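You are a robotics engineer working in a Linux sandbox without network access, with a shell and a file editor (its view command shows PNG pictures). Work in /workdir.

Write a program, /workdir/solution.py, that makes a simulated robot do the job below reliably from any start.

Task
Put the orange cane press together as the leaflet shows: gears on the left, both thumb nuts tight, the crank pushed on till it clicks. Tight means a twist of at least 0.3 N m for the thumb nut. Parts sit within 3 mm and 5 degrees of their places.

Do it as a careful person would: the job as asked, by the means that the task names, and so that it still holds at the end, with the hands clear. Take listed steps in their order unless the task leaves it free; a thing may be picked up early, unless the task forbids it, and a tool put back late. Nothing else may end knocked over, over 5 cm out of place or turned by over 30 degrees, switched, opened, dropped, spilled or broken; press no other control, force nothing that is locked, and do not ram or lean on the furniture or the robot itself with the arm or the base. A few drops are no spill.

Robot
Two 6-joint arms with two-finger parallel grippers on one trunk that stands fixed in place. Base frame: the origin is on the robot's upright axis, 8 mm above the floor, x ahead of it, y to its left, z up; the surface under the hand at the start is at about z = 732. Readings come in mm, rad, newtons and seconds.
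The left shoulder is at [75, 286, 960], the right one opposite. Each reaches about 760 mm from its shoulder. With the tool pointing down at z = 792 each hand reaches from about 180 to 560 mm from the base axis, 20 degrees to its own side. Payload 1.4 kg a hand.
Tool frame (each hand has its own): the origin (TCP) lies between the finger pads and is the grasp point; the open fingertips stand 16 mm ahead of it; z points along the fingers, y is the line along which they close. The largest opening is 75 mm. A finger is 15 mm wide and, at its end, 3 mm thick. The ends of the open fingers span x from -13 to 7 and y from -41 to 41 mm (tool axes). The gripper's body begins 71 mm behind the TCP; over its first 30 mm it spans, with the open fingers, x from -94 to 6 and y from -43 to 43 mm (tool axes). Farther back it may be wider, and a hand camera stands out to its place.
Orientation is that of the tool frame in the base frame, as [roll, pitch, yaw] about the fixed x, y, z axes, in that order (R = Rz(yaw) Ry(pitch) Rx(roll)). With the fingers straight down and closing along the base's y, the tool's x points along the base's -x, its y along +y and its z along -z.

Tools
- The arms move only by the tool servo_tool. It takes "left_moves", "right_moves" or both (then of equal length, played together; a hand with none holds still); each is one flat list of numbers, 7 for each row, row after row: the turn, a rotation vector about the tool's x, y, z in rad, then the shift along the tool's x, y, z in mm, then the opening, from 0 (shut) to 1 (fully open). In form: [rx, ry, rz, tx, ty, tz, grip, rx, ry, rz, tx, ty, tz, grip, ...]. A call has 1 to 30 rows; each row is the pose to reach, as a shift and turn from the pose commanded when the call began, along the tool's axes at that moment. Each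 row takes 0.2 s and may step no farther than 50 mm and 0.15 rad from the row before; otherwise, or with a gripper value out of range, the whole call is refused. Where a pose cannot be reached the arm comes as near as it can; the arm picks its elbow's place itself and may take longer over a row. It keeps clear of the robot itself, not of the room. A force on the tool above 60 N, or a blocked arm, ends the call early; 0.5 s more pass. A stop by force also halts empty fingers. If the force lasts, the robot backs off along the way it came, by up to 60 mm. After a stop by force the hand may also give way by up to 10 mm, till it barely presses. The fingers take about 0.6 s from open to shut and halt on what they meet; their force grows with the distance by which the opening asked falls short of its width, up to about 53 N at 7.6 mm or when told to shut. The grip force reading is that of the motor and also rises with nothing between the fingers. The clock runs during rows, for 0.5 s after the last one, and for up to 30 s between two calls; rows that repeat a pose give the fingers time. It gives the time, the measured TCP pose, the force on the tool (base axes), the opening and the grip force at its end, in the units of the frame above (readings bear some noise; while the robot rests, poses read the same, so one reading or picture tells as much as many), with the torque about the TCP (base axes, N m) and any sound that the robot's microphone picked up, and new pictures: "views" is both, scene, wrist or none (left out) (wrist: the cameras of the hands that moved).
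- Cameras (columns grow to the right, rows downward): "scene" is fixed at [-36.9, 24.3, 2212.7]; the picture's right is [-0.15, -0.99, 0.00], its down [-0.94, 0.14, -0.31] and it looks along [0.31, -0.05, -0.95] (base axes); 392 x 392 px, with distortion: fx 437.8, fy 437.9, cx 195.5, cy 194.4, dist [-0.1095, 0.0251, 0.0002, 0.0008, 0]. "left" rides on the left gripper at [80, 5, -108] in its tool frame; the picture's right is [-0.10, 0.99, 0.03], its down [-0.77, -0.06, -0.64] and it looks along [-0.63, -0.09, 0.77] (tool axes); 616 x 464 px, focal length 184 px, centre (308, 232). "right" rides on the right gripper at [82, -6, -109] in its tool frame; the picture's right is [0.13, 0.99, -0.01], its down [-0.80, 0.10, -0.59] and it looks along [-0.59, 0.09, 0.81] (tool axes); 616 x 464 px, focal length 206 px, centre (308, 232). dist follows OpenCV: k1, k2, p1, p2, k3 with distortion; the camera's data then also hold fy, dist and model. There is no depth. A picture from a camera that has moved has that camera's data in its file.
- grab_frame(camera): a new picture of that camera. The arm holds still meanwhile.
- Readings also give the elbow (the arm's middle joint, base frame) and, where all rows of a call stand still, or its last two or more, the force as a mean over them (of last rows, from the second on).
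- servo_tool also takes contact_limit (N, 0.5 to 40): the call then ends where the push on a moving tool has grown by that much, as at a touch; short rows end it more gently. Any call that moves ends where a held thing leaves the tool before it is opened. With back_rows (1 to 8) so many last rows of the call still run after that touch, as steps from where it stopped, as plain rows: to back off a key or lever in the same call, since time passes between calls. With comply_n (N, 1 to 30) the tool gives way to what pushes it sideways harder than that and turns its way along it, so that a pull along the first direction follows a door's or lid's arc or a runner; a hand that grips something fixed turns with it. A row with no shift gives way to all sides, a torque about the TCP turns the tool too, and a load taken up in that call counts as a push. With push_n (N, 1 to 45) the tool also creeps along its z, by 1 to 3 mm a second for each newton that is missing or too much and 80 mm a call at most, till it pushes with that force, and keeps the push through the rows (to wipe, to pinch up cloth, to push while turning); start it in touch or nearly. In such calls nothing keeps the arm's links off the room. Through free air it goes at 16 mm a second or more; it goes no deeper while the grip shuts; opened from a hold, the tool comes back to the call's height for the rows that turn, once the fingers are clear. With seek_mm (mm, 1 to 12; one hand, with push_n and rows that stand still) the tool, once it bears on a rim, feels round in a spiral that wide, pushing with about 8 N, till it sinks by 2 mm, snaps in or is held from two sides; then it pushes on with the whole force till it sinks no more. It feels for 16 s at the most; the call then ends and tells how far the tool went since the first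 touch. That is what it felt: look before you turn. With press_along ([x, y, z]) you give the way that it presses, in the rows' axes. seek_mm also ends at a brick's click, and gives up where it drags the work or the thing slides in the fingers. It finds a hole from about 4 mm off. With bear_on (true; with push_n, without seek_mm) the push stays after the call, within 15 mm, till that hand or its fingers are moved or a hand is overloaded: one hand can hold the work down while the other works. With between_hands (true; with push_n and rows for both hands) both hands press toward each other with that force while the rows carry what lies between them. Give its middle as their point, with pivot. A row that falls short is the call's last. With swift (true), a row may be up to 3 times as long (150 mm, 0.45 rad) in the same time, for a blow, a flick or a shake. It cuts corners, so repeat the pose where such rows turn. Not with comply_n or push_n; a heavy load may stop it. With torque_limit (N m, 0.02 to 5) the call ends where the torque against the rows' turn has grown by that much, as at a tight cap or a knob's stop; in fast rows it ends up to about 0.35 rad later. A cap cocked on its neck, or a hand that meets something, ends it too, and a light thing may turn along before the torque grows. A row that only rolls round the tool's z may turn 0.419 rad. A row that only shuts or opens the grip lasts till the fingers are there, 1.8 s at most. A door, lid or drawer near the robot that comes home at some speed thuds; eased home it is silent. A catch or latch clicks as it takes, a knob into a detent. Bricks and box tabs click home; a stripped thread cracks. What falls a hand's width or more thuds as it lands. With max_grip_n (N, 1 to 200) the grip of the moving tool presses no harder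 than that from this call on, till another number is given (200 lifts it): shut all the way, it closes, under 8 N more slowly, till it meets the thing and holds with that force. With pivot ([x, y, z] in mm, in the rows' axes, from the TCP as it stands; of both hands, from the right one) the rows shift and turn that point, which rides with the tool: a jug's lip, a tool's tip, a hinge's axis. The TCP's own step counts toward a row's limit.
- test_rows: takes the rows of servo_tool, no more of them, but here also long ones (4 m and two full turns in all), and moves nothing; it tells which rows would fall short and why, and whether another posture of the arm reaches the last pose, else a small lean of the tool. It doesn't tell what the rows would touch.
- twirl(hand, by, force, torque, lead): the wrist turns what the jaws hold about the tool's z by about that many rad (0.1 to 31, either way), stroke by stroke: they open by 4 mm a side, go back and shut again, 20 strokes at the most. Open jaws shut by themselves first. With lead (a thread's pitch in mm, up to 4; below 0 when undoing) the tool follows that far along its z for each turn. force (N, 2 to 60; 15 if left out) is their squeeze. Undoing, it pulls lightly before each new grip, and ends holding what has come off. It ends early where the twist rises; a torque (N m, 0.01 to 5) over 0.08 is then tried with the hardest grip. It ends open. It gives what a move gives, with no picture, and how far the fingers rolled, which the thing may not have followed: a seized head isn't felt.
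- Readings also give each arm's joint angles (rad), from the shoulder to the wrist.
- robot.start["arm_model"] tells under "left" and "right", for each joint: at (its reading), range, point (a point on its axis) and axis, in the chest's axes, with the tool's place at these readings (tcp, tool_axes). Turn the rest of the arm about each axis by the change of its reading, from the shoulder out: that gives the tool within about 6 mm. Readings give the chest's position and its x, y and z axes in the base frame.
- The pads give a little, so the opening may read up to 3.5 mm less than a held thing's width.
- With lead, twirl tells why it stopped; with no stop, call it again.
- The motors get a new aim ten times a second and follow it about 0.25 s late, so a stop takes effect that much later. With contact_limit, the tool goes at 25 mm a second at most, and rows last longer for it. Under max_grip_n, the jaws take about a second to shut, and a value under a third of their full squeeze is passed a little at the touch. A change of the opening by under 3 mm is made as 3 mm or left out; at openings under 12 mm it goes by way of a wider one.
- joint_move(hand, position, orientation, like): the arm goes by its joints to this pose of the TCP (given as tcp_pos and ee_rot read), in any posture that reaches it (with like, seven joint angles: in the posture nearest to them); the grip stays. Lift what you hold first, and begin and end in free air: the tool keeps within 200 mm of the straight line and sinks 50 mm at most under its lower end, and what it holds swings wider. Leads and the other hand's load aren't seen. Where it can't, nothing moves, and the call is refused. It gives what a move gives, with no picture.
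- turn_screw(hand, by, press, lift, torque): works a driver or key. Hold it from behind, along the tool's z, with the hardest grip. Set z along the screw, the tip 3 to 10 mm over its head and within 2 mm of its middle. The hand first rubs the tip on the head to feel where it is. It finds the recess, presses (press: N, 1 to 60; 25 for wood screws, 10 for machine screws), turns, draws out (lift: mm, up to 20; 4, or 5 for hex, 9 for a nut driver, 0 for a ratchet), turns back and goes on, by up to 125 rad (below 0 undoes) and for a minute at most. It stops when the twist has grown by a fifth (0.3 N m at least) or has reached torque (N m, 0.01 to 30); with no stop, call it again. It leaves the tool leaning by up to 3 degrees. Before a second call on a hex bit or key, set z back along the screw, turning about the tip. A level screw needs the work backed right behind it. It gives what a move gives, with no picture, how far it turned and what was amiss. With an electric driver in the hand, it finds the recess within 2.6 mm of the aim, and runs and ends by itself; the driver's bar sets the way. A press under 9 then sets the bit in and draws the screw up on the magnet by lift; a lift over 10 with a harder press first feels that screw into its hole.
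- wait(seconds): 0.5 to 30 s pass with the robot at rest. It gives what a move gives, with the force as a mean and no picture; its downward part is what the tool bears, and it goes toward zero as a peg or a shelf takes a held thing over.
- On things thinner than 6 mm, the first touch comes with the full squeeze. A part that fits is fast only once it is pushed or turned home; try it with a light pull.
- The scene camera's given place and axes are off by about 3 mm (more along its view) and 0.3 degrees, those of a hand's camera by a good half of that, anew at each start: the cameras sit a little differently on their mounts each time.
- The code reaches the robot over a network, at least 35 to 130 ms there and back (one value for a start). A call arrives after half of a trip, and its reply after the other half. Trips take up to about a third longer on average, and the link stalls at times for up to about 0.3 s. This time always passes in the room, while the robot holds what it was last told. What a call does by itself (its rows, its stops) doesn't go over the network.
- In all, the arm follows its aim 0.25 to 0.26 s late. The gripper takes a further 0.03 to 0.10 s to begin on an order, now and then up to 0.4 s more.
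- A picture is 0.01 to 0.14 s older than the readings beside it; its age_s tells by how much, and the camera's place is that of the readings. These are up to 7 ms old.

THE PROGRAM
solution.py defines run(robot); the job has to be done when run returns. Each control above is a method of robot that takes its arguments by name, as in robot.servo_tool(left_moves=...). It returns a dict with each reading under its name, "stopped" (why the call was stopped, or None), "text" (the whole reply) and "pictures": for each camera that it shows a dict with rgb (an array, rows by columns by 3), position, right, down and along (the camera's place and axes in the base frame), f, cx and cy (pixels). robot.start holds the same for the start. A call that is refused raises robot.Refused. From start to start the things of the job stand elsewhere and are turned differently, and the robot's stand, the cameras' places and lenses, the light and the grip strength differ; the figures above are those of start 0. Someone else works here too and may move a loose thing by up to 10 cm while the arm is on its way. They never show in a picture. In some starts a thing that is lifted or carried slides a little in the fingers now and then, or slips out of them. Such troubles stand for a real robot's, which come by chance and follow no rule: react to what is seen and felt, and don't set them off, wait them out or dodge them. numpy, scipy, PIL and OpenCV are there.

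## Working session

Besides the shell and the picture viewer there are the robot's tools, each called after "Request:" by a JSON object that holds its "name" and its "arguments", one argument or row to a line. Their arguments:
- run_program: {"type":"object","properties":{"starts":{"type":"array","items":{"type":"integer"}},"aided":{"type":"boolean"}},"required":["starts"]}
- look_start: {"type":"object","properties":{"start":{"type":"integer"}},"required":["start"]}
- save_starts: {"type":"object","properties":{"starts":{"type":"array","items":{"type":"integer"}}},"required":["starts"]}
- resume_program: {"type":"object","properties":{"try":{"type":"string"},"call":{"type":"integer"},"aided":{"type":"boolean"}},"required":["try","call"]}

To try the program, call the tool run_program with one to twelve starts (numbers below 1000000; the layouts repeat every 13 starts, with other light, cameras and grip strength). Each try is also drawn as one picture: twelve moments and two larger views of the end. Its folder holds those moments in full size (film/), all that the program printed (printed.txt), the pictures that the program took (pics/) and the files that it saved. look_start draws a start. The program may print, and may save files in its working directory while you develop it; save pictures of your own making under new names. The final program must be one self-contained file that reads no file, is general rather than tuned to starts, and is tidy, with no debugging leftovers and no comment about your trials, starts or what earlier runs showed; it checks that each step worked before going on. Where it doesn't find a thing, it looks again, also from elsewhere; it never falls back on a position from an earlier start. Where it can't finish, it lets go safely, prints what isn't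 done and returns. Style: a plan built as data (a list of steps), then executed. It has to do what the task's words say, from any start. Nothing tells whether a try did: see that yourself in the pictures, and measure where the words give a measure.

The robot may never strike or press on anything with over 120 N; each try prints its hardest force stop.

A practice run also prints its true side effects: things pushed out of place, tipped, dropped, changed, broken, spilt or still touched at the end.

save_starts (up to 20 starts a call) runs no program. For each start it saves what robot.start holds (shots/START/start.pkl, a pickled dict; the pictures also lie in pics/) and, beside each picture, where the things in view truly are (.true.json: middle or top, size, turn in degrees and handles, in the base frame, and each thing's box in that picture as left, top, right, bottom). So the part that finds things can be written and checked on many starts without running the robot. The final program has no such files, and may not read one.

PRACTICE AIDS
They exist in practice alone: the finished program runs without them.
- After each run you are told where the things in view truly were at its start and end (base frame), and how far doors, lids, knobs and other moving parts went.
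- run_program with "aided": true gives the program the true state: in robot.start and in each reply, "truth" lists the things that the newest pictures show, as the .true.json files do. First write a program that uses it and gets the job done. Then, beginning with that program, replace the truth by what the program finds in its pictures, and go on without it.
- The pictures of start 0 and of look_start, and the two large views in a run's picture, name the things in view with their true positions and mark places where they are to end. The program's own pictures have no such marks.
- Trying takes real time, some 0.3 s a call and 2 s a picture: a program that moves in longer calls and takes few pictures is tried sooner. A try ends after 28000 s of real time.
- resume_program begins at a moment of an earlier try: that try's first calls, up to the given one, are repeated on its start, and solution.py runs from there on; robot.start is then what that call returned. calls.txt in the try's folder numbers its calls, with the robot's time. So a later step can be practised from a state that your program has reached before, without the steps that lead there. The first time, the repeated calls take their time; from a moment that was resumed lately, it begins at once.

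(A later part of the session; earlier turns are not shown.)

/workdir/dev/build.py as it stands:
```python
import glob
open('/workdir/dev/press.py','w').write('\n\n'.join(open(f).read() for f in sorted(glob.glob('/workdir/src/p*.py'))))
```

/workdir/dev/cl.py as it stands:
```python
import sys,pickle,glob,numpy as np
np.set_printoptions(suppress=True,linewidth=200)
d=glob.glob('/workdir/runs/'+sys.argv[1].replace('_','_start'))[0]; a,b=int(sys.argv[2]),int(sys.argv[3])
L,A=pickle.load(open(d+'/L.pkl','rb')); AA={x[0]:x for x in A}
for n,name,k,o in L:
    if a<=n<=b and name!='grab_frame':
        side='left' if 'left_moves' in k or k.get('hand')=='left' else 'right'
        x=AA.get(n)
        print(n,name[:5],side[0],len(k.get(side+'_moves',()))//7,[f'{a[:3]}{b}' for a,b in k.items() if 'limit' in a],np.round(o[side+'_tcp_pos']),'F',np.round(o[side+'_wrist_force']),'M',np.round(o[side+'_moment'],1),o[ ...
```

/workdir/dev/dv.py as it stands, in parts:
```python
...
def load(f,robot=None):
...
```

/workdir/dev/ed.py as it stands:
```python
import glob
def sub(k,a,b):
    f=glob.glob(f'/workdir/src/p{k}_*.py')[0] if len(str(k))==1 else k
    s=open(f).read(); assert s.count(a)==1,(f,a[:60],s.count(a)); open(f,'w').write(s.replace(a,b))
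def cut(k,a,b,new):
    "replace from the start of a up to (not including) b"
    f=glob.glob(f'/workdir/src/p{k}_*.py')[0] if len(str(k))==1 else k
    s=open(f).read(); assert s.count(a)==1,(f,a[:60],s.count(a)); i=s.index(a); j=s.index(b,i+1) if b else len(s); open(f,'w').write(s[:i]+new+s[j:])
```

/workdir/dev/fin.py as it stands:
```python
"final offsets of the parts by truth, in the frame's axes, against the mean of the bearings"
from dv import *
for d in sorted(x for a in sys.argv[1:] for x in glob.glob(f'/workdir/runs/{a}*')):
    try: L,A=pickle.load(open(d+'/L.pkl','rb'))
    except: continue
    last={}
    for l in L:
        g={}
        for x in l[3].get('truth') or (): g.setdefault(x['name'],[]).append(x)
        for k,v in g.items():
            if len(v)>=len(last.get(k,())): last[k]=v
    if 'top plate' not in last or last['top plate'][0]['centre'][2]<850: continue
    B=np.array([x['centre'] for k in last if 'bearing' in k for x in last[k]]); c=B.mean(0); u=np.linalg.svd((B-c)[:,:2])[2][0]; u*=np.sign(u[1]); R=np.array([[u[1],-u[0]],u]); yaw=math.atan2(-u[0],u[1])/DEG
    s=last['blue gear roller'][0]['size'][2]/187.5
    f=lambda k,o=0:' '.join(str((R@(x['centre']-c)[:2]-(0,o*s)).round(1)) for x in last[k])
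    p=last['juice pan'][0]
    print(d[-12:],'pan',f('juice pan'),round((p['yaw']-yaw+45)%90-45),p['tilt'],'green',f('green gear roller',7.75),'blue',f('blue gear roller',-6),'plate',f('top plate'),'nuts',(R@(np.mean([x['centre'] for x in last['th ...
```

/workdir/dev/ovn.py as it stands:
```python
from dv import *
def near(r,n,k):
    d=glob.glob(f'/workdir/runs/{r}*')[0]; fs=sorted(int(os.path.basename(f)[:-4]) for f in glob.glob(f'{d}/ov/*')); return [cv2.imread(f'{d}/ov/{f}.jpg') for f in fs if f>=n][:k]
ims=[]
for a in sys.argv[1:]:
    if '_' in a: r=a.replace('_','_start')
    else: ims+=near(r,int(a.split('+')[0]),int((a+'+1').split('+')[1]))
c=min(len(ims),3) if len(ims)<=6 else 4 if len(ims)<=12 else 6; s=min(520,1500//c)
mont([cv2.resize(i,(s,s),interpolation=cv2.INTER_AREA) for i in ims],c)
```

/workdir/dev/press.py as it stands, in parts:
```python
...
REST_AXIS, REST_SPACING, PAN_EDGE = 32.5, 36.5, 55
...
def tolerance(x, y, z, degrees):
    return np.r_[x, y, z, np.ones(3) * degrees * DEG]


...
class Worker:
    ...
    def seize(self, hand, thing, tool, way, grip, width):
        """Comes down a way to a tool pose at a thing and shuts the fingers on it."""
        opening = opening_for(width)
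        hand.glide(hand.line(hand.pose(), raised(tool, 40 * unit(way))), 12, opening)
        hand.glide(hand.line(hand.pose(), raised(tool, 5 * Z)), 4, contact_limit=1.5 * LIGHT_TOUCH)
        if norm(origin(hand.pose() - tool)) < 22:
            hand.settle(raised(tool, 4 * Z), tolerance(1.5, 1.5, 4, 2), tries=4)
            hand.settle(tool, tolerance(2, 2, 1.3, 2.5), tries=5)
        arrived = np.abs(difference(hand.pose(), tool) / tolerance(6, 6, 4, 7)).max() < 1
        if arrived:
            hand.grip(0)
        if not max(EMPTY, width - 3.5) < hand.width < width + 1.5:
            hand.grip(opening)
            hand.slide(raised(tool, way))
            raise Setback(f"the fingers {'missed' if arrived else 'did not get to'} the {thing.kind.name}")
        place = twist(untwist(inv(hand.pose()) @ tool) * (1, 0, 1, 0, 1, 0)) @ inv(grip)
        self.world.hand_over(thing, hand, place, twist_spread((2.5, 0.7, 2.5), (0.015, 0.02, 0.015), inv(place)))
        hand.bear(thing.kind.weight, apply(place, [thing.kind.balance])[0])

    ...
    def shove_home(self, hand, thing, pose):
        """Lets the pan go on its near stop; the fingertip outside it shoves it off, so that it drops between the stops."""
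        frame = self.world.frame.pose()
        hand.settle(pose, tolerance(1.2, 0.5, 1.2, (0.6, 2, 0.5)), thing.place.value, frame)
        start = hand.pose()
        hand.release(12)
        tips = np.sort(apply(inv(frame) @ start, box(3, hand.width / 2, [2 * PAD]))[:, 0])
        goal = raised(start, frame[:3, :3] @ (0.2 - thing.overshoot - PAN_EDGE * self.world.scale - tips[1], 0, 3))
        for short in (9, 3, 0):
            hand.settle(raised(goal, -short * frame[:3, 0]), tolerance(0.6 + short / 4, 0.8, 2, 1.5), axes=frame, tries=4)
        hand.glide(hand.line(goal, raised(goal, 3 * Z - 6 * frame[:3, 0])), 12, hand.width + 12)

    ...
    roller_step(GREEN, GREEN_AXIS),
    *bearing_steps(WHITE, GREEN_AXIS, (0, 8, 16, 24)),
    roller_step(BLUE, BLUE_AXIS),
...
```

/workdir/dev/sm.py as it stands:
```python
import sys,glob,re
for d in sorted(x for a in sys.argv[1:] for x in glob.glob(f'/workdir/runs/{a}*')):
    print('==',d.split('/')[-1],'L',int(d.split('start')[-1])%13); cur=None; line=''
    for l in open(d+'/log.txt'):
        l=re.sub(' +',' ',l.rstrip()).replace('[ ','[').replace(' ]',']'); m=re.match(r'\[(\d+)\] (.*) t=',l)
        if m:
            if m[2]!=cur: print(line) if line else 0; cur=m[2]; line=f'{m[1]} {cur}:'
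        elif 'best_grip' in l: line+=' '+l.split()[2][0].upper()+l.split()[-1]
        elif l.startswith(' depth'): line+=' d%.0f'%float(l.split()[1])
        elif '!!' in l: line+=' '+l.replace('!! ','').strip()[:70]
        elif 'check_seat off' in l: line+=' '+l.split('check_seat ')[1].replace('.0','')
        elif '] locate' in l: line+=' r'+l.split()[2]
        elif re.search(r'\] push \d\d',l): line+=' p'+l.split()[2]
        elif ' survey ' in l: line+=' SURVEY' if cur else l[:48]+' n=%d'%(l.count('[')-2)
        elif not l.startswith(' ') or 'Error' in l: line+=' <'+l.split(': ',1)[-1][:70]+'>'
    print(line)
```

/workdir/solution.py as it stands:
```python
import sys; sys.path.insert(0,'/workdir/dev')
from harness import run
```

```bash
cd /workdir && python3 dev/fin.py 045; python3 dev/sm.py 045 | sed -E 's/ off \[[^]]*\]//; s/ truth \[[^]]*\] -?[0-9]+ [0-9]+//' | grep -E "==|<|stopped|thud|PULL|d-?[0-9]+ d-?[0-9]+ d" | cut -c1-420; python3 dev/rs.py 045
```

```text
045_start209 pan [1.4 0.2] 0 0 green [-0.3 -2. ] blue [0. 1.] plate [-1.6  0.4] nuts [-0.2 -0.2]
045_start210 pan [ 1.7 -0.5] 0 0 green [-0.3  0.4] blue [0.3 0.5] plate [-1.4  0.2] nuts [-0.9  0.2]
045_start213 pan [-0.5 -1.5] -1 0 green [-0.4 -2.5] blue [-0.7 -0.3] plate [-0.5 -0.5] nuts [-0.  -0.5]
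045_start214 pan [2.4 1.4] 0 0 green [ 0.  -0.2] blue [-0.1  0.3] plate [0.3 0.6] nuts [0.3 0.6]
045_start217 pan [1.5 0. ] -2 0 green [ 0.9 -2.5] blue [0. 0.] plate [ 0.4 -0.9] nuts [0.  0.2]
045_start218 pan [0.6 0.9] 2 0 green [ 0.2 -1.3] blue [-0.2 -0.4] plate [ 1.5 -0.2] nuts [-0.1 -0.5]
045_start219 pan [ 1.3 -0.3] -1 0 green [-0.9 -0.9] blue [-0.5 -1. ] plate [-1.6  1. ] nuts [-0.1  0.3]
045_start220 pan [0.3 1.2] 0 0 green [-0.  -1.7] blue [-0.2 -2.7] plate [0.3 1.2] nuts [-0.2  0.2]
== 045_start209 L 1
27 juice pan: R45 d12 r0.74 r0.66 r0.81 r0.67 <the juice pan did not sit right> d15 r0.70 r0.73
147 left brass bearing: R20 <the brass bearing is not where it was> R15 <the brass bearing is gone> SURVEY R10 d6 r0.61
207 right brass bearing: R35 d3 d3 d8 r0.57 r0.60
508 left thumb nut: L35 d-1 d8 r0.88 r0.88 r0.86 <the nut did not go down tight>
678 right thumb nut: R35 d-1 d-0 d-1 d-0 d-1 d-1 d-1 d-1 d-2 d-1 d-2 d-1 d-2 d9
911 crank: R22 d14 p12 p15 p18 p21 [946] heard: snap p24 p10 <END 975 2021.0 224 MB 397>
== 045_start210 L 2
83 left brass bearing: R20 <the brass bearing is not where it was> R20 d7 r0.64
392 top plate: [392-392] best_pull PULL left [670. -68.] by [-31. 116.] tilt 52 [392-400] drag to [674. -70.] [400-400] best_pull PULL left [674. -70.] by [-31. 116.] tilt 44 [400-407] drag to [639. 29.] R50 d7 r0.64
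749 crank: L8 R22 d11 [797] heard: snap p10 <END 821 1782.2 268 MB 395>
== 045_start213 L 5
27 juice pan: L15 d10 r0.68 r0.51 r0.69 r0.46 <the juice pan did not sit right> d12 r0.72 r0.67 r0.73 r0.66 <the juice pan did not sit right> d13 r0.71 r0.63 r0.71
299 left white bearing: L45 d6 [322] stopped in row 14 (left hand): the force on the tool changed by  [327] stopped in row 5 (left hand): the force on the tool changed by a [336] stopped in row 6 (left hand): the force on the tool changed by a <the white bearing did not go in> d3 d3 d2 d3 d2 d3 d2 d3 d5 d12 [386] stopped in row 11 (left hand): the force on the tool changed by  [396] stopped in row 6 (left hand): the 
435 right white bearing: L50 d4 d5 d4 d5 d4 d5 d4 d4 d4 d5 d4 d4 d0 d1 d4 d5 d3 d3 d3 d5 d4 d5 d2 d3 <the white bearing did not find its way in> d3 d4 d1 d4 d4 d15 r0.63
684 left black bearing: L25 <the black bearing is not where it was> L25 d7 r0.69
1141 crank: R22 d4 d5 d4 d5 d12 p12 [1197] heard: snap p15 p10 <END 1214 2435.3 279 MB 400>
== 045_start214 L 6
386 top plate: L45 <the top plate is not where it was> L35 d6 r0.63
904 crank: R30 d12 [940] heard: snap p10 <END 957 1972.2 181 MB 395>
== 045_start217 L 9
209 right white bearing: L10 R20 [239] heard: thud [239] stopped in row 15 (right hand): the held thing left the tool; th <the right arm stopped short: stopped in row 15 (right hand): the held > SURVEY L20 R40 d8 r0.65
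430 top plate: [430-430] best_pull PULL left [665. 39.] by [-60. 104.] tilt 36 [430-437] drag to [608. 138.] L50 d11 r0.67
462 left thumb nut: L20 d1 d1 d1 d1 d1 d11
677 right thumb nut: L50 d2 d2 d2 d2 d2 d2 d2 d2 d3 d3 d3 d3 d3 d3 d2 d2 d2 d2 d2 d3 d2 d3 d2 d2 <the thumb nut did not find its way in> d2 d11
1064 crank: R22 d4 d6 d5 d6 d4 d6 d5 d5 d6 d6 d4 d5 d15 p12 p15 p18 [1168] heard: snap p21 p10 <END 1196 2207.9 232 MB 407>
== 045_start218 L 10
27 juice pan: R5 d14 r0.67 r0.64 r0.66 r0.68 <the fingers did not get to the juice pan> r0.67 r0.63
194 left white bearing: R30 d2 d3 d8 r0.62
227 right white bearing: L15 R20 d8 [267] stopped in row 21 (right hand): the force on the tool changed by r0.66
277 blue gear roller: R18 <the fingers missed the blue gear roller> R25 <the fingers missed the blue gear roller> SURVEY R15 d7 r0.58
360 left black bearing: L5 [370] stopped in row 7 (left hand): the held thing left the tool; the  <the left arm stopped short: stopped in row 7 (left hand): the held thi> SURVEY L30 <the black bearing is not where it was> SURVEY L25 R20 R20 d8 r0.59
737 right thumb nut: R30 <the fingers did not get to the thumb nut> R30 <the fingers did not get to the thumb nut> SURVEY R30 d9
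998 crank: L37 [1009] stopped in row 10 (left hand): the held thing left the tool; th <the left arm stopped short: stopped in row 10 (left hand): the held th> SURVEY L15 R15 d15 p12 p15 [1085] heard: snap p18 p10 <END 1102 2222.3 227 MB 435>
== 045_start219 L 11
27 juice pan: L15 d12 r0.75 r0.62 r0.70 r0.72 <the juice pan did not sit right> d14 r0.75 r0.69
268 right white bearing: L20 R25 [296] stopped in row 9 (right hand): the held thing left the tool; the <the right arm stopped short: stopped in row 9 (right hand): the held t> SURVEY R20 d8 r0.65
488 left thumb nut: L15 d-0 d-0 d7
799 crank: R22 [807] stopped in row 8 (right hand): the held thing left the tool; the <the right arm stopped short: stopped in row 8 (right hand): the held t> SURVEY R8 d14 p12 [856] heard: snap p15 p10 <END 880 1856.3 215 MB 427>
== 045_start220 L 12
328 top plate: [328-328] best_pull PULL right [703. -22.] by [-85. 85.] tilt 44 [328-337] drag to [644. 31.] L45 d1 d2 d2 d2 d12 r0.73
384 left thumb nut: L20 d-1 d-1 d-0 d-0 d7
542 right thumb nut: L45 d-0 d0 d7
688 crank: R22 d13 [711] heard: snap p10 <END 724 1544.9 177 MB 398>
045_start210 47; 045_start213 56; 045_start214 62; 045_start217 62
  239 right w24.3 grip@236 rows 30 dt 7 from [-8. -5. 60.] to [ 10. -22. 227.] stopped in row 15  True
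045_start218 66
  370 left w23.4 grip@369 rows 10 dt 2 from [0. 0. 0.] to [-7.  2. 45.] stopped in row 7 ( False
  1009 left w6.8 grip@1006 rows 30 dt 6 from [-22.   1.  52.] to [-29.  -2. 113.] stopped in row 10  False
045_start219 50
  296 right w25.3 grip@295 rows 10 dt 2 from [0. 0. 0.] to [ -1. -12.  58.] stopped in row 9 ( False
  807 right w7.7 grip@806 rows 11 dt 2 from [0. 0. 0.] to [-10.   0.  48.] stopped in row 8 ( False
045_start220 40; 
```

```bash
cd /workdir && sed -n 116,125p src/p2_shapes.py; sed -n '/^def roller_solids/,/^$/p' src/p2_shapes.py; cat dev/fin.py; for s in 209 213 217 220 210 218; do echo == $s; dev/lg 045_start$s XXXX | awk '/green gear roller t=/{f=1} /left white/{f=0} f' | grep -E "settle|feel|check_seat|track" | tail -5 | cut -c1-125; done
```

```text
BASE_TOP, SLOT_FOOT, POST_TOP, STUD_TOP = 12, 46.5, 150, 175.3
CHEEK_Y, STUD_X = 58, 29
BRASS_HEIGHT, WHITE_HEIGHT, BLACK_HEIGHT = 22, 46.2, 33.8
GREEN_AXIS = SLOT_FOOT + BRASS_HEIGHT
BLUE_AXIS = GREEN_AXIS + WHITE_HEIGHT
GREEN_END, BLUE_END, ROLLER_PLAY = 72, 99, 5
PLATE_THICKNESS, NUT_HEIGHT, NUT_WIDTH, HUB_LENGTH = 8, 17, 29, 20
THREAD_LENGTH, THREAD_PITCH = 8.4, 1.25
REST_AXIS, REST_SPACING, PAN_EDGE = 32.5, 36.5, 55

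def roller_solids(colour, end, at=(0, 0)):
    return [("fluted", lathe([(-44, 19), (-41, 22), (41, 22), (44, 19)], "y", at, 20)),
            ("steel", lathe([(-end, 5), (1 - end, 6), (87.5, 6)], "y", at, 16)),
            (colour, lathe([(74.5, 23.5), (86.5, 23.5)], "y", at, 20))]

"final offsets of the parts by truth, in the frame's axes, against the mean of the bearings"
from dv import *
for d in sorted(x for a in sys.argv[1:] for x in glob.glob(f'/workdir/runs/{a}*')):
    try: L,A=pickle.load(open(d+'/L.pkl','rb'))
    except: continue
    last={}
    for l in L:
        g={}
        for x in l[3].get('truth') or (): g.setdefault(x['name'],[]).append(x)
        for k,v in g.items():
            if len(v)>=len(last.get(k,())): last[k]=v
    if 'top plate' not in last or last['top plate'][0]['centre'][2]<850: continue
    B=np.array([x['centre'] for k in last if 'bearing' in k for x in last[k]]); c=B.mean(0); u=np.linalg.svd((B-c)[:,:2])[2][0]; u*=np.sign(u[1]); R=np.array([[u[1],-u[0]],u]); yaw=math.atan2(-u[0],u[1])/DEG
    s=last['blue gear roller'][0]['size'][2]/187.5
    f=lambda k,o=0:' '.join(str((R@(x['centre']-c)[:2]-(0,o*s)).round(1)) for x in last[k])
    p=last['juice pan'][0]
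    print(d[-12:],'pan',f('juice pan'),round((p['yaw']-yaw+45)%90-45),p['tilt'],'green',f('green gear roller',7.75),'blue',f('blue gear roller',-6),'plate',f('top plate'),'nuts',(R@(np.mean([x['centre'] for x in last['thumb nut']],0)-c)[:2]).round(1))
== 209
 [272-273] feel True off [-1.6 -0.5 0.7 0.1 0 -0.1] F[0 0 -2]
 [275] track 34 53 36 55 34 54 fr 61 68 moved [0 0.1 0 0.1 0 0] true [474.4 -137.4 748.6] tilt 0.2/90
 [275-278] settle 1.0 [0.8 -0.4 1.1 0.1 -0.5 -0.4] F[2 0 -3]
 [278-279] feel True off [-3 -0.5 -2.2 -0.2 0.3 0] F[0 1 -2]
 [281-285] check_seat off [0.1 -2 -1 -0.3 0.9 -0.2] truth [474.0, -131.0, 814.0] -176.0 90
== 213
 [289-290] feel True off [-0.4 -2.2 -0.4 -0.2 0.1 -0.3] F[0 0 -2]
 [292] track 54 61 48 62 fr 70 55 moved [-0.2 0.2 0.1 0 0 0.5] true [480.3 -38.6 743.6] tilt 60.1/90
 [292-293] settle 0.9 [0.5 -0.6 0.7 0.4 -0.3 0.5] F[0 0 -4]
 [293-294] feel True off [-0.4 2.7 0.2 0.1 0.1 0.4] F[-1 -2 -2]
 [296-299] check_seat off [-0.5 -0.3 -0.6 0.4 1.2 -0.2] truth [479.0, -33.0, 814.0] -179.0 90
== 217
 [164-165] feel True off [-5.5 -0.9 -6 -0.5 1 0.2] F[-2 -1 -6]
 [167] track 46 55 48 57 47 53 fr 76 76 moved [0 -0.3 0.3 0 -0.1 0] true [515.8 -73.4 729.6] tilt 1.4/90
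 [167-172] settle 1.5 [-1.2 -0.6 -0.7 0.4 -0.3 0] F[2 1 -6]
 [172-173] feel True off [-3.8 -1.7 -2 -0.5 0.1 0] F[0 0 -5]
 [175-178] check_seat off [1.3 -1.6 0.7 -0.9 1.1 -0.4] truth [517.0, -68.0, 797.0] -176.0 90
== 220
 [163-164] feel True off [-1.3 -1.4 -1.5 -0.1 0 -0.1] F[0 0 -3]
 [166] track 41 60 42 57 45 61 fr 72 67 moved [-0.1 -0.3 0.1 -0.1 0 0] true [437.9 -101 729.2] tilt 0.6/90
 [166-168] settle 0.9 [0.7 0.4 -0.6 0 -0.6 -0.2] F[1 0 -4]
 [168-169] feel True off [-1.5 -1.7 -0.7 0 0 -0.1] F[0 0 -3]
 [171-174] check_seat off [-0.3 -1.5 1.1 -1.8 -0.6 -0.4] truth [438.0, -94.0, 800.0] 177.0 90
== 210
 [187-188] feel True off [-0.3 -0.4 0.5 -0.1 -0.1 -0.1] F[0 0 -1]
 [190] track 48 49 48 48 48 47 fr 68 68 moved [-0.2 -0.2 0.2 0.2 0.1 0.2] true [496.3 -152.1 730.8] tilt 0.2/90
 [190-190] settle 0.3 [-0.2 -0.1 0.8 0.1 -0.3 0.2] F[0 0 -1]
 [190-191] feel True off [-0.4 0.4 1.7 0.1 -0.3 0.1] F[0 -1 -1]
 [193-197] check_seat off [-0.7 -0.9 1.4 2.4 0.4 1.8] truth [498.0, -143.0, 802.0] 174.0 90
== 218
 [183-184] feel True off [-2.1 -0.5 -2.9 -0.2 0.3 0.2] F[-1 -1 -2]
 [186] track 40 50 44 46 43 48 fr 58 62 moved [0 0.1 -0.1 0.3 0 0.2] true [499.9 -140.4 748.6] tilt 14.3/89
 [186-187] settle 0.7 [-0.1 -0.5 -1.7 0 -0.2 0.2] F[0 0 -4]
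 [187-188] feel True off [-2.2 0.4 -3.1 0 0 0] F[-1 -1 -2]
 [190-194] check_seat off [-0.1 -0.8 0 4.7 -1.3 3.2] truth [499.0, -134.0, 813.0] 7.0 90
```

```bash
cd /workdir && python3 - <<'E'
import pickle,glob,collections,re,numpy as np
C=collections.Counter()
for d in sorted(glob.glob('runs/04[345]*/L.pkl')):
    L,A=pickle.load(open(d,'rb'))
    for n,name,k,o in L:
        if o.get('stopped'):
            C[re.sub(r'row \d+ \(\w+ hand\)','',o['stopped'])[:260]]+=1
            if 'changed by' in o['stopped']:
                s='left' if 'left_moves' in k else 'right'
                print(d[5:17],n,s,np.degrees(o[s+'_joint angles']).round()[[0,1,3,4,5,6]],np.round(o[s+'_tcp_pos']),np.round(o[s+'_wrist_force']),o[s+'_gripper_width'],k.get('contact_limit'))
for k,v in C.items(): print(v,k)
E
dev/lg 045_start213 XXXX | awk '/^\[[34][0-9][0-9]\] left white/{f=1} /right white/{f=0} f' | grep -vE "depth [0-4]\.|!!" | tail -22 | cut -c1-130
```

```text
043_start161 325 left [ 40.  45.  66.  44.  82. -48.] [475. -34. 879.] [ 2. -1. -8.] 45.6 11
043_start168 175 right [34. 42. 73. 53. 96. 38.] [435. -31. 864.] [-1. -1. -1.] 25.2 11
044_start158 475 left [ 48.  47.  67.  27. 119.  33.] [490. -96. 893.] [-2.  3. -1.] 25.4 11
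044_start158 485 left [ 49.  47.  67.  26. 120.  33.] [490. -96. 898.] [-2.  2. -2.] 25.4 11
044_start158 494 left [ 48.  47.  69.  24. 119.  33.] [491. -96. 893.] [-0. -0. -1.] 25.4 11
044_start205 525 right [-13.  34. 106.  38.  70. -98.] [ 440. -370.  788.] [0. 1. 2.] 41.1 11
045_start213 322 left [ 42.  24.  99.  17. 119.  34.] [460.  17. 916.] [ 0.  1. -1.] 25.7 11
045_start213 327 left [ 42.  24.  99.  17. 119.  34.] [461.  18. 915.] [ 1. -1. -0.] 25.7 11
045_start213 336 left [ 42.  24.  99.  17. 119.  34.] [461.  18. 914.] [ 1. -0. -0.] 25.7 11
045_start213 386 left [ 43.  25.  99.  17. 121.  34.] [460.  16. 916.] [ 0. -0. -1.] 25.7 11
045_start213 396 left [ 43.  23. 101.  15. 120.  34.] [459.  17. 920.] [-3.  1.  2.] 25.7 11
045_start213 406 left [ 43.  23. 101.  14. 120.  33.] [459.  17. 920.] [-1.  1.  2.] 25.7 11
045_start218 267 right [14. 35. 85. 40. 93.  7.] [ 502. -196.  866.] [-0. -0. -0.] 23.4 11
8 stopped in : the held thing left the tool; the commanded pose is now the measured one
13 stopped in : the force on the tool changed by as much as was asked; the commanded pose now lies on the row's line, as far along as the tool got
98 stopped in : the torque grew by the amount asked; the commanded pose is now the measured one
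1 stopped in : the arm was blocked; the commanded pose is now the measured one
 [395-398] feel False off [3.1 0.5 32.1 -1 -1.1 1.5] F[1 -1 0]
 left 54.9
 [400] track 54 62 53 59 fr 67 69 moved [-0.2 -0.1 -0.4 -0.2 0.6 0.2] true [477 -38.9 744.3] tilt 1.4/3
 [400-405] settle 3.0 [2.4 -0.7 -1 -1.1 -0.1 0.8] F[5 -2 -2]
 [405-408] feel False off [3.2 0.9 31.9 -1.3 -1 1.4] F[0 0 0]
 left 54.7
 [410] track 55 66 57 61 fr 67 67 moved [-0.7 0.1 -0.1 0 0.5 0.2] true [477.3 -39.2 744.6] tilt 1.5/3
 [410-415] settle 2.5 [2 -0.6 -0.7 -1.2 -0.2 0.8] F[5 -2 -3]
left white bearing: the white bearing did not go in
[416] left white bearing t=937 cpu=151
 [418] track 59 60 62 61 fr 66 67 moved [-1.4 0.2 0.5 0 -0.1 -0.4] true [478.2 -39.8 743.8] tilt 1.0/1
 [420-420] weigh 0.74 +-0.18 F[-2 1 -2]
 [423] track 47 63 59 63 fr 62 67 moved [-1.9 -0.2 1 0.6 -2.1 -1.9] true [481.1 -39.6 743.9] tilt 2.0/1
 [426] track 52 57 51 59 49 58 fr 62 73 moved [0.3 -0.1 0.2 -0.3 0.1 -0.1] true [481.4 -38.3 743.6] tilt 0.6/1
 [426-428] settle 0.8 [0.2 -0.3 0.5 0 -0.1 -0.3] F[1 0 0]
 depth 6.5 [-1.2 0.3 -0.3]
 [429-430] feel True off [-2.2 -1 -1.9 -0.2 0.1 0.1] F[1 0 0]
 left 6.0
[432] left white bearing t=972 cpu=156
 [435] tried 0.67 frame 0.74 moved [-0.7 0 1.9 -0.7 0.2 0] true [481 -39.3 742.7]
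 [435-435] locate 0.67
 [432-435] check_seat off [-0.7 0 1.9 -0.7 0.2 0] truth [479.0, 21.0, 839.0] -89.0 0
```

```bash
cd /workdir && dev/lg 045_start209 XXXX | grep -B12 "did not go down" | cut -c1-120 | head -7; dev/lg 045_start218 XXXX | grep -B7 "missed the\|did not get to" | grep -v "grip [1-9]\|^--\| t=\|locate" | cut -c1-120; for s in 209 213 219; do dev/lg 045_start$s XXXX | awk '/left brass/{exit} 1' | grep -E "tried|did not" | cut -c1-100; done
```

```text
 [554] screw_down 0.84 frame 0.60 moved [0 0 -0.8 0 0.1 -1.5] true [473.7 -136.9 747.5]
 [555-555] settle 0.5 [-0.6 1 0 0 -0.1 0.2] F[1 -1 -1]
 [555-556] grip 0 -> 25.9
 [557-558] grip 47 -> 46.6
 [560] screw_down 0.85 frame 0.61 moved [0 0 -0.6 0 0 -0.7] true [473.7 -136.9 746.9]
 [561-567] settle 4.0 [-2.8 -1.5 -5.9 0.2 -1.1 1] F[3 2 1]
 [570] tried 0.88 frame 0.70 moved [0.8 1 6.4 0.2 0 5.6] true [472.8 -137.9 748.7]
 [85] tried 0.66 frame 0.72 moved [0.7 2 -0.4 0.6 0.9 2.3] true [500.2 -141 749.1]
 [88] tried 0.68 frame 0.70 moved [0.8 1.2 -0.4 0.6 -0.2 2.3] true [500.2 -140.2 749.1]
 [93-97] settle 1.8 [-1.7 -2.7 2.5 -0.2 0.2 0] F[-5 0 7]
 [97-102] settle 4.6 [-1.9 -2.5 5.9 -0.2 0.2 0.2] F[-10 0 14]
juice pan: the fingers did not get to the juice pan
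 [277-277] best_grip right at [631 -385 780] turn -0 tilt 18
 [279] confirm 0.56 frame -1.00 moved [0 -0.2 -0.6 0 0 -0.1] true [500.9 -140.8 751.2]
 [281-282] settle 0.5 [-0.3 0.8 1.7 0 -0.1 0.3] F[2 0 1]
 [282-287] settle 0.6 [-0.8 0.6 -0.7 -0.9 -0.2 0.2] F[4 0 0]
 [287-288] grip 0 -> 43.7
blue gear roller: the fingers missed the blue gear roller
 [290-290] best_grip right at [631 -385 779] turn 0 tilt 25
 [292] confirm 0.61 frame 0.61 moved [1.1 -1.1 2.5 0 0 0.2] true [499.3 -140 748.6]
 [294-295] settle 0.8 [-1.3 -1 0 0.3 0.2 -0.1] F[-1 1 -1]
 [295-300] settle 1.7 [-1.2 -0.8 -2.3 0.4 0.2 0.5] F[2 0 0]
 [300-301] grip 0 -> 43.4
blue gear roller: the fingers missed the blue gear roller
 [736] screw_down 0.74 frame 0.59 moved [0 0 -1.6 0 0 6.6] true [499.1 -141.7 747.6]
 [737-737] best_grip right at [384 169 747] turn 120 tilt 30
 [739] confirm 0.82 frame -1.00 moved [4.5 0.6 0 0 0 0.3] true [495.1 -142.7 748.4]
 [741-742] settle 0.7 [1.1 1 2.1 0.1 -0.4 0] F[0 0 0]
 [742-747] settle 3.9 [1.5 2.4 5 0.5 -0.1 0.1] F[1 0 3]
right thumb nut: the fingers did not get to the thumb nut
 [749-749] best_grip right at [389 170 747] turn 75 tilt 30
 [751] confirm 0.81 frame -1.00 moved [0 -0.5 0 0 0 -1.2] true [495.1 -142.2 748.4]
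 [753-754] settle 0.7 [-0.2 1.1 1.9 0.4 0.3 0.2] F[0 1 3]
 [754-759] settle 4.2 [-0.3 1.3 5.4 0.3 -0.1 -0.6] F[-3 -3 4]
right thumb nut: the fingers did not get to the thumb nut
 [78] tried 0.74 frame 0.75 moved [3.2 0.6 2.3 0.3 -1 -0.3] true [475.1 -137.7 749.1]
 [82] tried 0.66 frame 0.68 moved [2.2 0.1 3.6 1.2 -1.9 -0.9] true [476.2 -137 747.8]
 [86] tried 0.81 frame 0.73 moved [3.7 -0.9 2.8 0.5 -2.1 -1.7] true [474.8 -136.2 748.6]
 [90] tried 0.67 frame 0.69 moved [1.5 0.1 4.1 0.7 -1.6 -0.6] true [476.9 -137 747.3]
juice pan: the juice pan did not sit right
 [143] tried 0.70 frame 0.78 moved [1.9 1.6 -0.9 1.1 0.8 0.3] true [474.1 -137.5 749.3]
 [147] tried 0.73 frame 0.73 moved [1.5 -0.2 0.1 -2.1 0.2 -0.4] true [474.5 -136.4 748.3]
 [88] tried 0.68 frame 0.75 moved [0.4 -2.5 -0.1 0 1.3 0.1] true [481.2 -38.6 743.5]
 [92] tried 0.51 frame 0.56 moved [-0.1 -1.3 -0.7 0 1 0.9] true [481.8 -39.7 744.1]
 [97] tried 0.69 frame 0.79 moved [0.8 -2.2 -0.4 -0.2 1.2 -0.1] true [480.9 -39 743.8]
 [102] tried 0.46 frame 0.55 moved [1.4 -0.2 -2.1 1.1 -9.3 0.8] true [482.8 -40.5 731.7]
juice pan: the juice pan did not sit right
 [149] tried 0.72 frame 0.72 moved [0 -1.9 0.9 0.3 3.8 -1.1] true [478 -39.1 745.6]
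 [153] tried 0.67 frame 0.64 moved [-0.9 -1.4 0.9 0.4 5.6 -0.6] true [478.6 -39.5 745.6]
 [157] tried 0.73 frame 0.75 moved [0.2 -1.3 0.1 0 4 -1.2] true [477.9 -39.8 746.4]
 [161] tried 0.66 frame 0.65 moved [0.1 -2.1 0.7 1.7 4 0.4] true [477.9 -38.6 745.8]
juice pan: the juice pan did not sit right
 [203] tried 0.71 frame 0.75 moved [0 -1 -1.4 0.1 1.2 -0.5] true [479.7 -39.1 744.8]
 [206] tried 0.63 frame 0.68 moved [-3.2 0.3 -8.3 3.5 -1.3 0] true [483.5 -39.5 737.8]
 [210] tried 0.71 frame 0.76 moved [-0.4 -0.8 -1.2 0.1 1.4 -0.5] true [480.1 -39.2 744.7]
 [72] tried 0.75 frame 0.70 moved [0 1.8 -6.1 -0.8 1.5 -1] true [472.9 -20 743.1]
 [77] tried 0.62 frame 0.75 moved [-0.2 1.6 2.4 -0.7 3.1 -0.6] true [472.8 -19.8 741.6]
 [81] tried 0.70 frame 0.77 moved [0.4 1.8 -0.8 -0.1 0.8 -1] true [472.6 -19.9 744.8]
 [84] tried 0.72 frame 0.75 moved [0.8 2.8 -0.4 0.5 0 -0.6] true [472.5 -20.8 744.3]
juice pan: the juice pan did not sit right
 [142] tried 0.75 frame 0.66 moved [0.4 -0.6 0.5 -3.2 1.6 -2.5] true [473.3 -21.2 743.4]
 [146] tried 0.69 frame 0.69 moved [-0.4 -0.5 0.6 0.2 1.3 -1.9] true [474.1 -20.5 743.4]
```

```bash
cd /workdir && for d in runs/04[345]_start*; do s=$(grep -o "scale [0-9.]*" $d/log.txt | tail -1 | cut -d' ' -f2); awk -v s=$s '/^\[[0-9]+\] /{r=($0~/gear roller/)} r&&/grip 0 ->/{printf "%.1f ",$NF-44*s}' $d/log.txt; echo -n "| "; done; echo; python3 dev/cl.py 045_218 286 289; cd dev; python3 ovn.py 045_218 279 292 >/dev/null 2>&1; ls ../runs/045_start218/ov | sort -n | awk -F. '$1>270&&$1<340' | tr '\n' ' '
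```

```text
| | -0.3 -0.3 0.1 | -0.5 -0.3 | -0.3 -0.6 | -0.8 -0.8 | -0.7 0.5 | -0.4 -0.6 | -0.5 -0.5 | -0.7 -0.4 | -0.4 -40.7 -0.7 -0.4 -0.7 -40.7 -29.5 -0.4 | -0.9 -43.1 -0.7 -43.1 | -0.4 -41.5 -0.4 | -0.6 -0.6 | -0.7 -0.9 | -0.7 -0.7 -0.4 | -0.4 -0.4 -32.9 -0.4 | -0.2 -0.2 | -0.4 2.3 2.0 -0.2 | -0.3 -0.3 | -0.2 -0.6 | 
286 servo r 3 [] [ 629. -374.  786.] F [ 2. -0.  0.] M [-0. -0. -0.] 59.0 lead [-0.1 -0.2 -0.2  0.5 -0.2 -0.1] 
287 servo r 3 [] [ 628. -373.  787.] F [ 4. -0.  0.] M [ 0. -0.  0.] 59.0 lead [-0.1 -0.  -0.4  0.4 -0.2 -0.1] 
288 servo r 3 [] [ 627. -373.  786.] F [4. 0. 2.] M [0.  0.1 0.1] 43.7 lead [-0.  -0.1 -0.2  0.5 -0.   0.3] 
289 servo r 3 [] [ 626. -373.  785.] F [ 2.  0. -0.] M [0. 0. 0.] 59.8 lead [-0.  -0.1 -0.4  0.4 -0.1  0. ] 
271.jpg 277.jpg 279.jpg 292.jpg 327.jpg 334.jpg 339.jpg 
```

```bash
cd /workdir && cat > dev/e.py <<'E'
from ed import *
sub(9,'tolerance(6, 6, 4, 7)','tolerance(6, 6, 6.5, 7)')
sub(9,'(0, 8, 16, 24))','(0, 8, 16, 24, 56))')
sub(9,'(0.2 - thing.overshoot - PAN_EDGE','(-thing.overshoot - PAN_EDGE')
E
cd dev && python3 e.py && python3 build.py && (N=6 python3 pl.py 0 1 2 3 4 > a.txt 2>&1 & N=6 python3 pl.py 5 7 8 9 10 12 > b.txt 2>&1; wait); cat a.txt b.txt | tr '|' '\n' | grep -E "white|Error" | cut -c1-120 | tr '\n' '|'; cp press.py ../solution.py; cp -r ../src src_046; python3 -c "import ast;ast.parse(open('/workdir/solution.py').read())"; head -20 ../solution.py
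```

```text
 L white: r[1.6]25>25d24 | R white: l[1.0]15>15 r[1.0]15>15d8 20| L white: TURN-14 r[1.9]15>15d24 | R white: r[1.1]15>15d8 18| L white: l[2.2]45>45d24 | R white: l[1.1]20>20 r[1.1]20>20d8 16| L white: l[2.1]35>35d24 | R white: l[1.1]10>10 r[1.1]15>15d8 18| L white: TURN14 l[1.1]20>20d24 | R white: l[1.1]15>15d8 20| L white: l[2.3]45>45d24 | R white: l[1.2]45>45d8 17| L white: TURN-14 r[1.1]0>0d8 | R white: l[1.0]10>10 r[1.0]15>15d8 19| L white: TURN-14 l[1.6]45>45d16 | R white: l[1.1]30>30d8 19| L white: l[2.3]35>35d24 | R white: l[1.2]10>10 r[1.2]20>20d8 17| L white: r[2.0]30>30d24 | R white: l[1.2]15>15 r[1.2]20>20d8 16| L white: TURN14 r[2.0]20>20d24 | R white: r[1.1]25>25d8 16|"""Puts the cane press together with two soft arms.

Every thing is a small solid model. One Kalman filter fits these models to the edges in the
pictures and so learns where the things are and how far the arms' readings are off. A planner
picks hand and grip for each part, and the steps of PLAN (at the end) are carried out and checked.
Lengths are in mm and angles in rad. Poses are 4 x 4 matrices, single or stacked.
"""
import contextlib
import functools
import itertools
import math
import re
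from dataclasses import dataclass

import cv2
import numpy as np
from scipy.sparse.csgraph import dijkstra
from scipy.spatial import ConvexHull
from scipy.spatial.transform import Rotation
```

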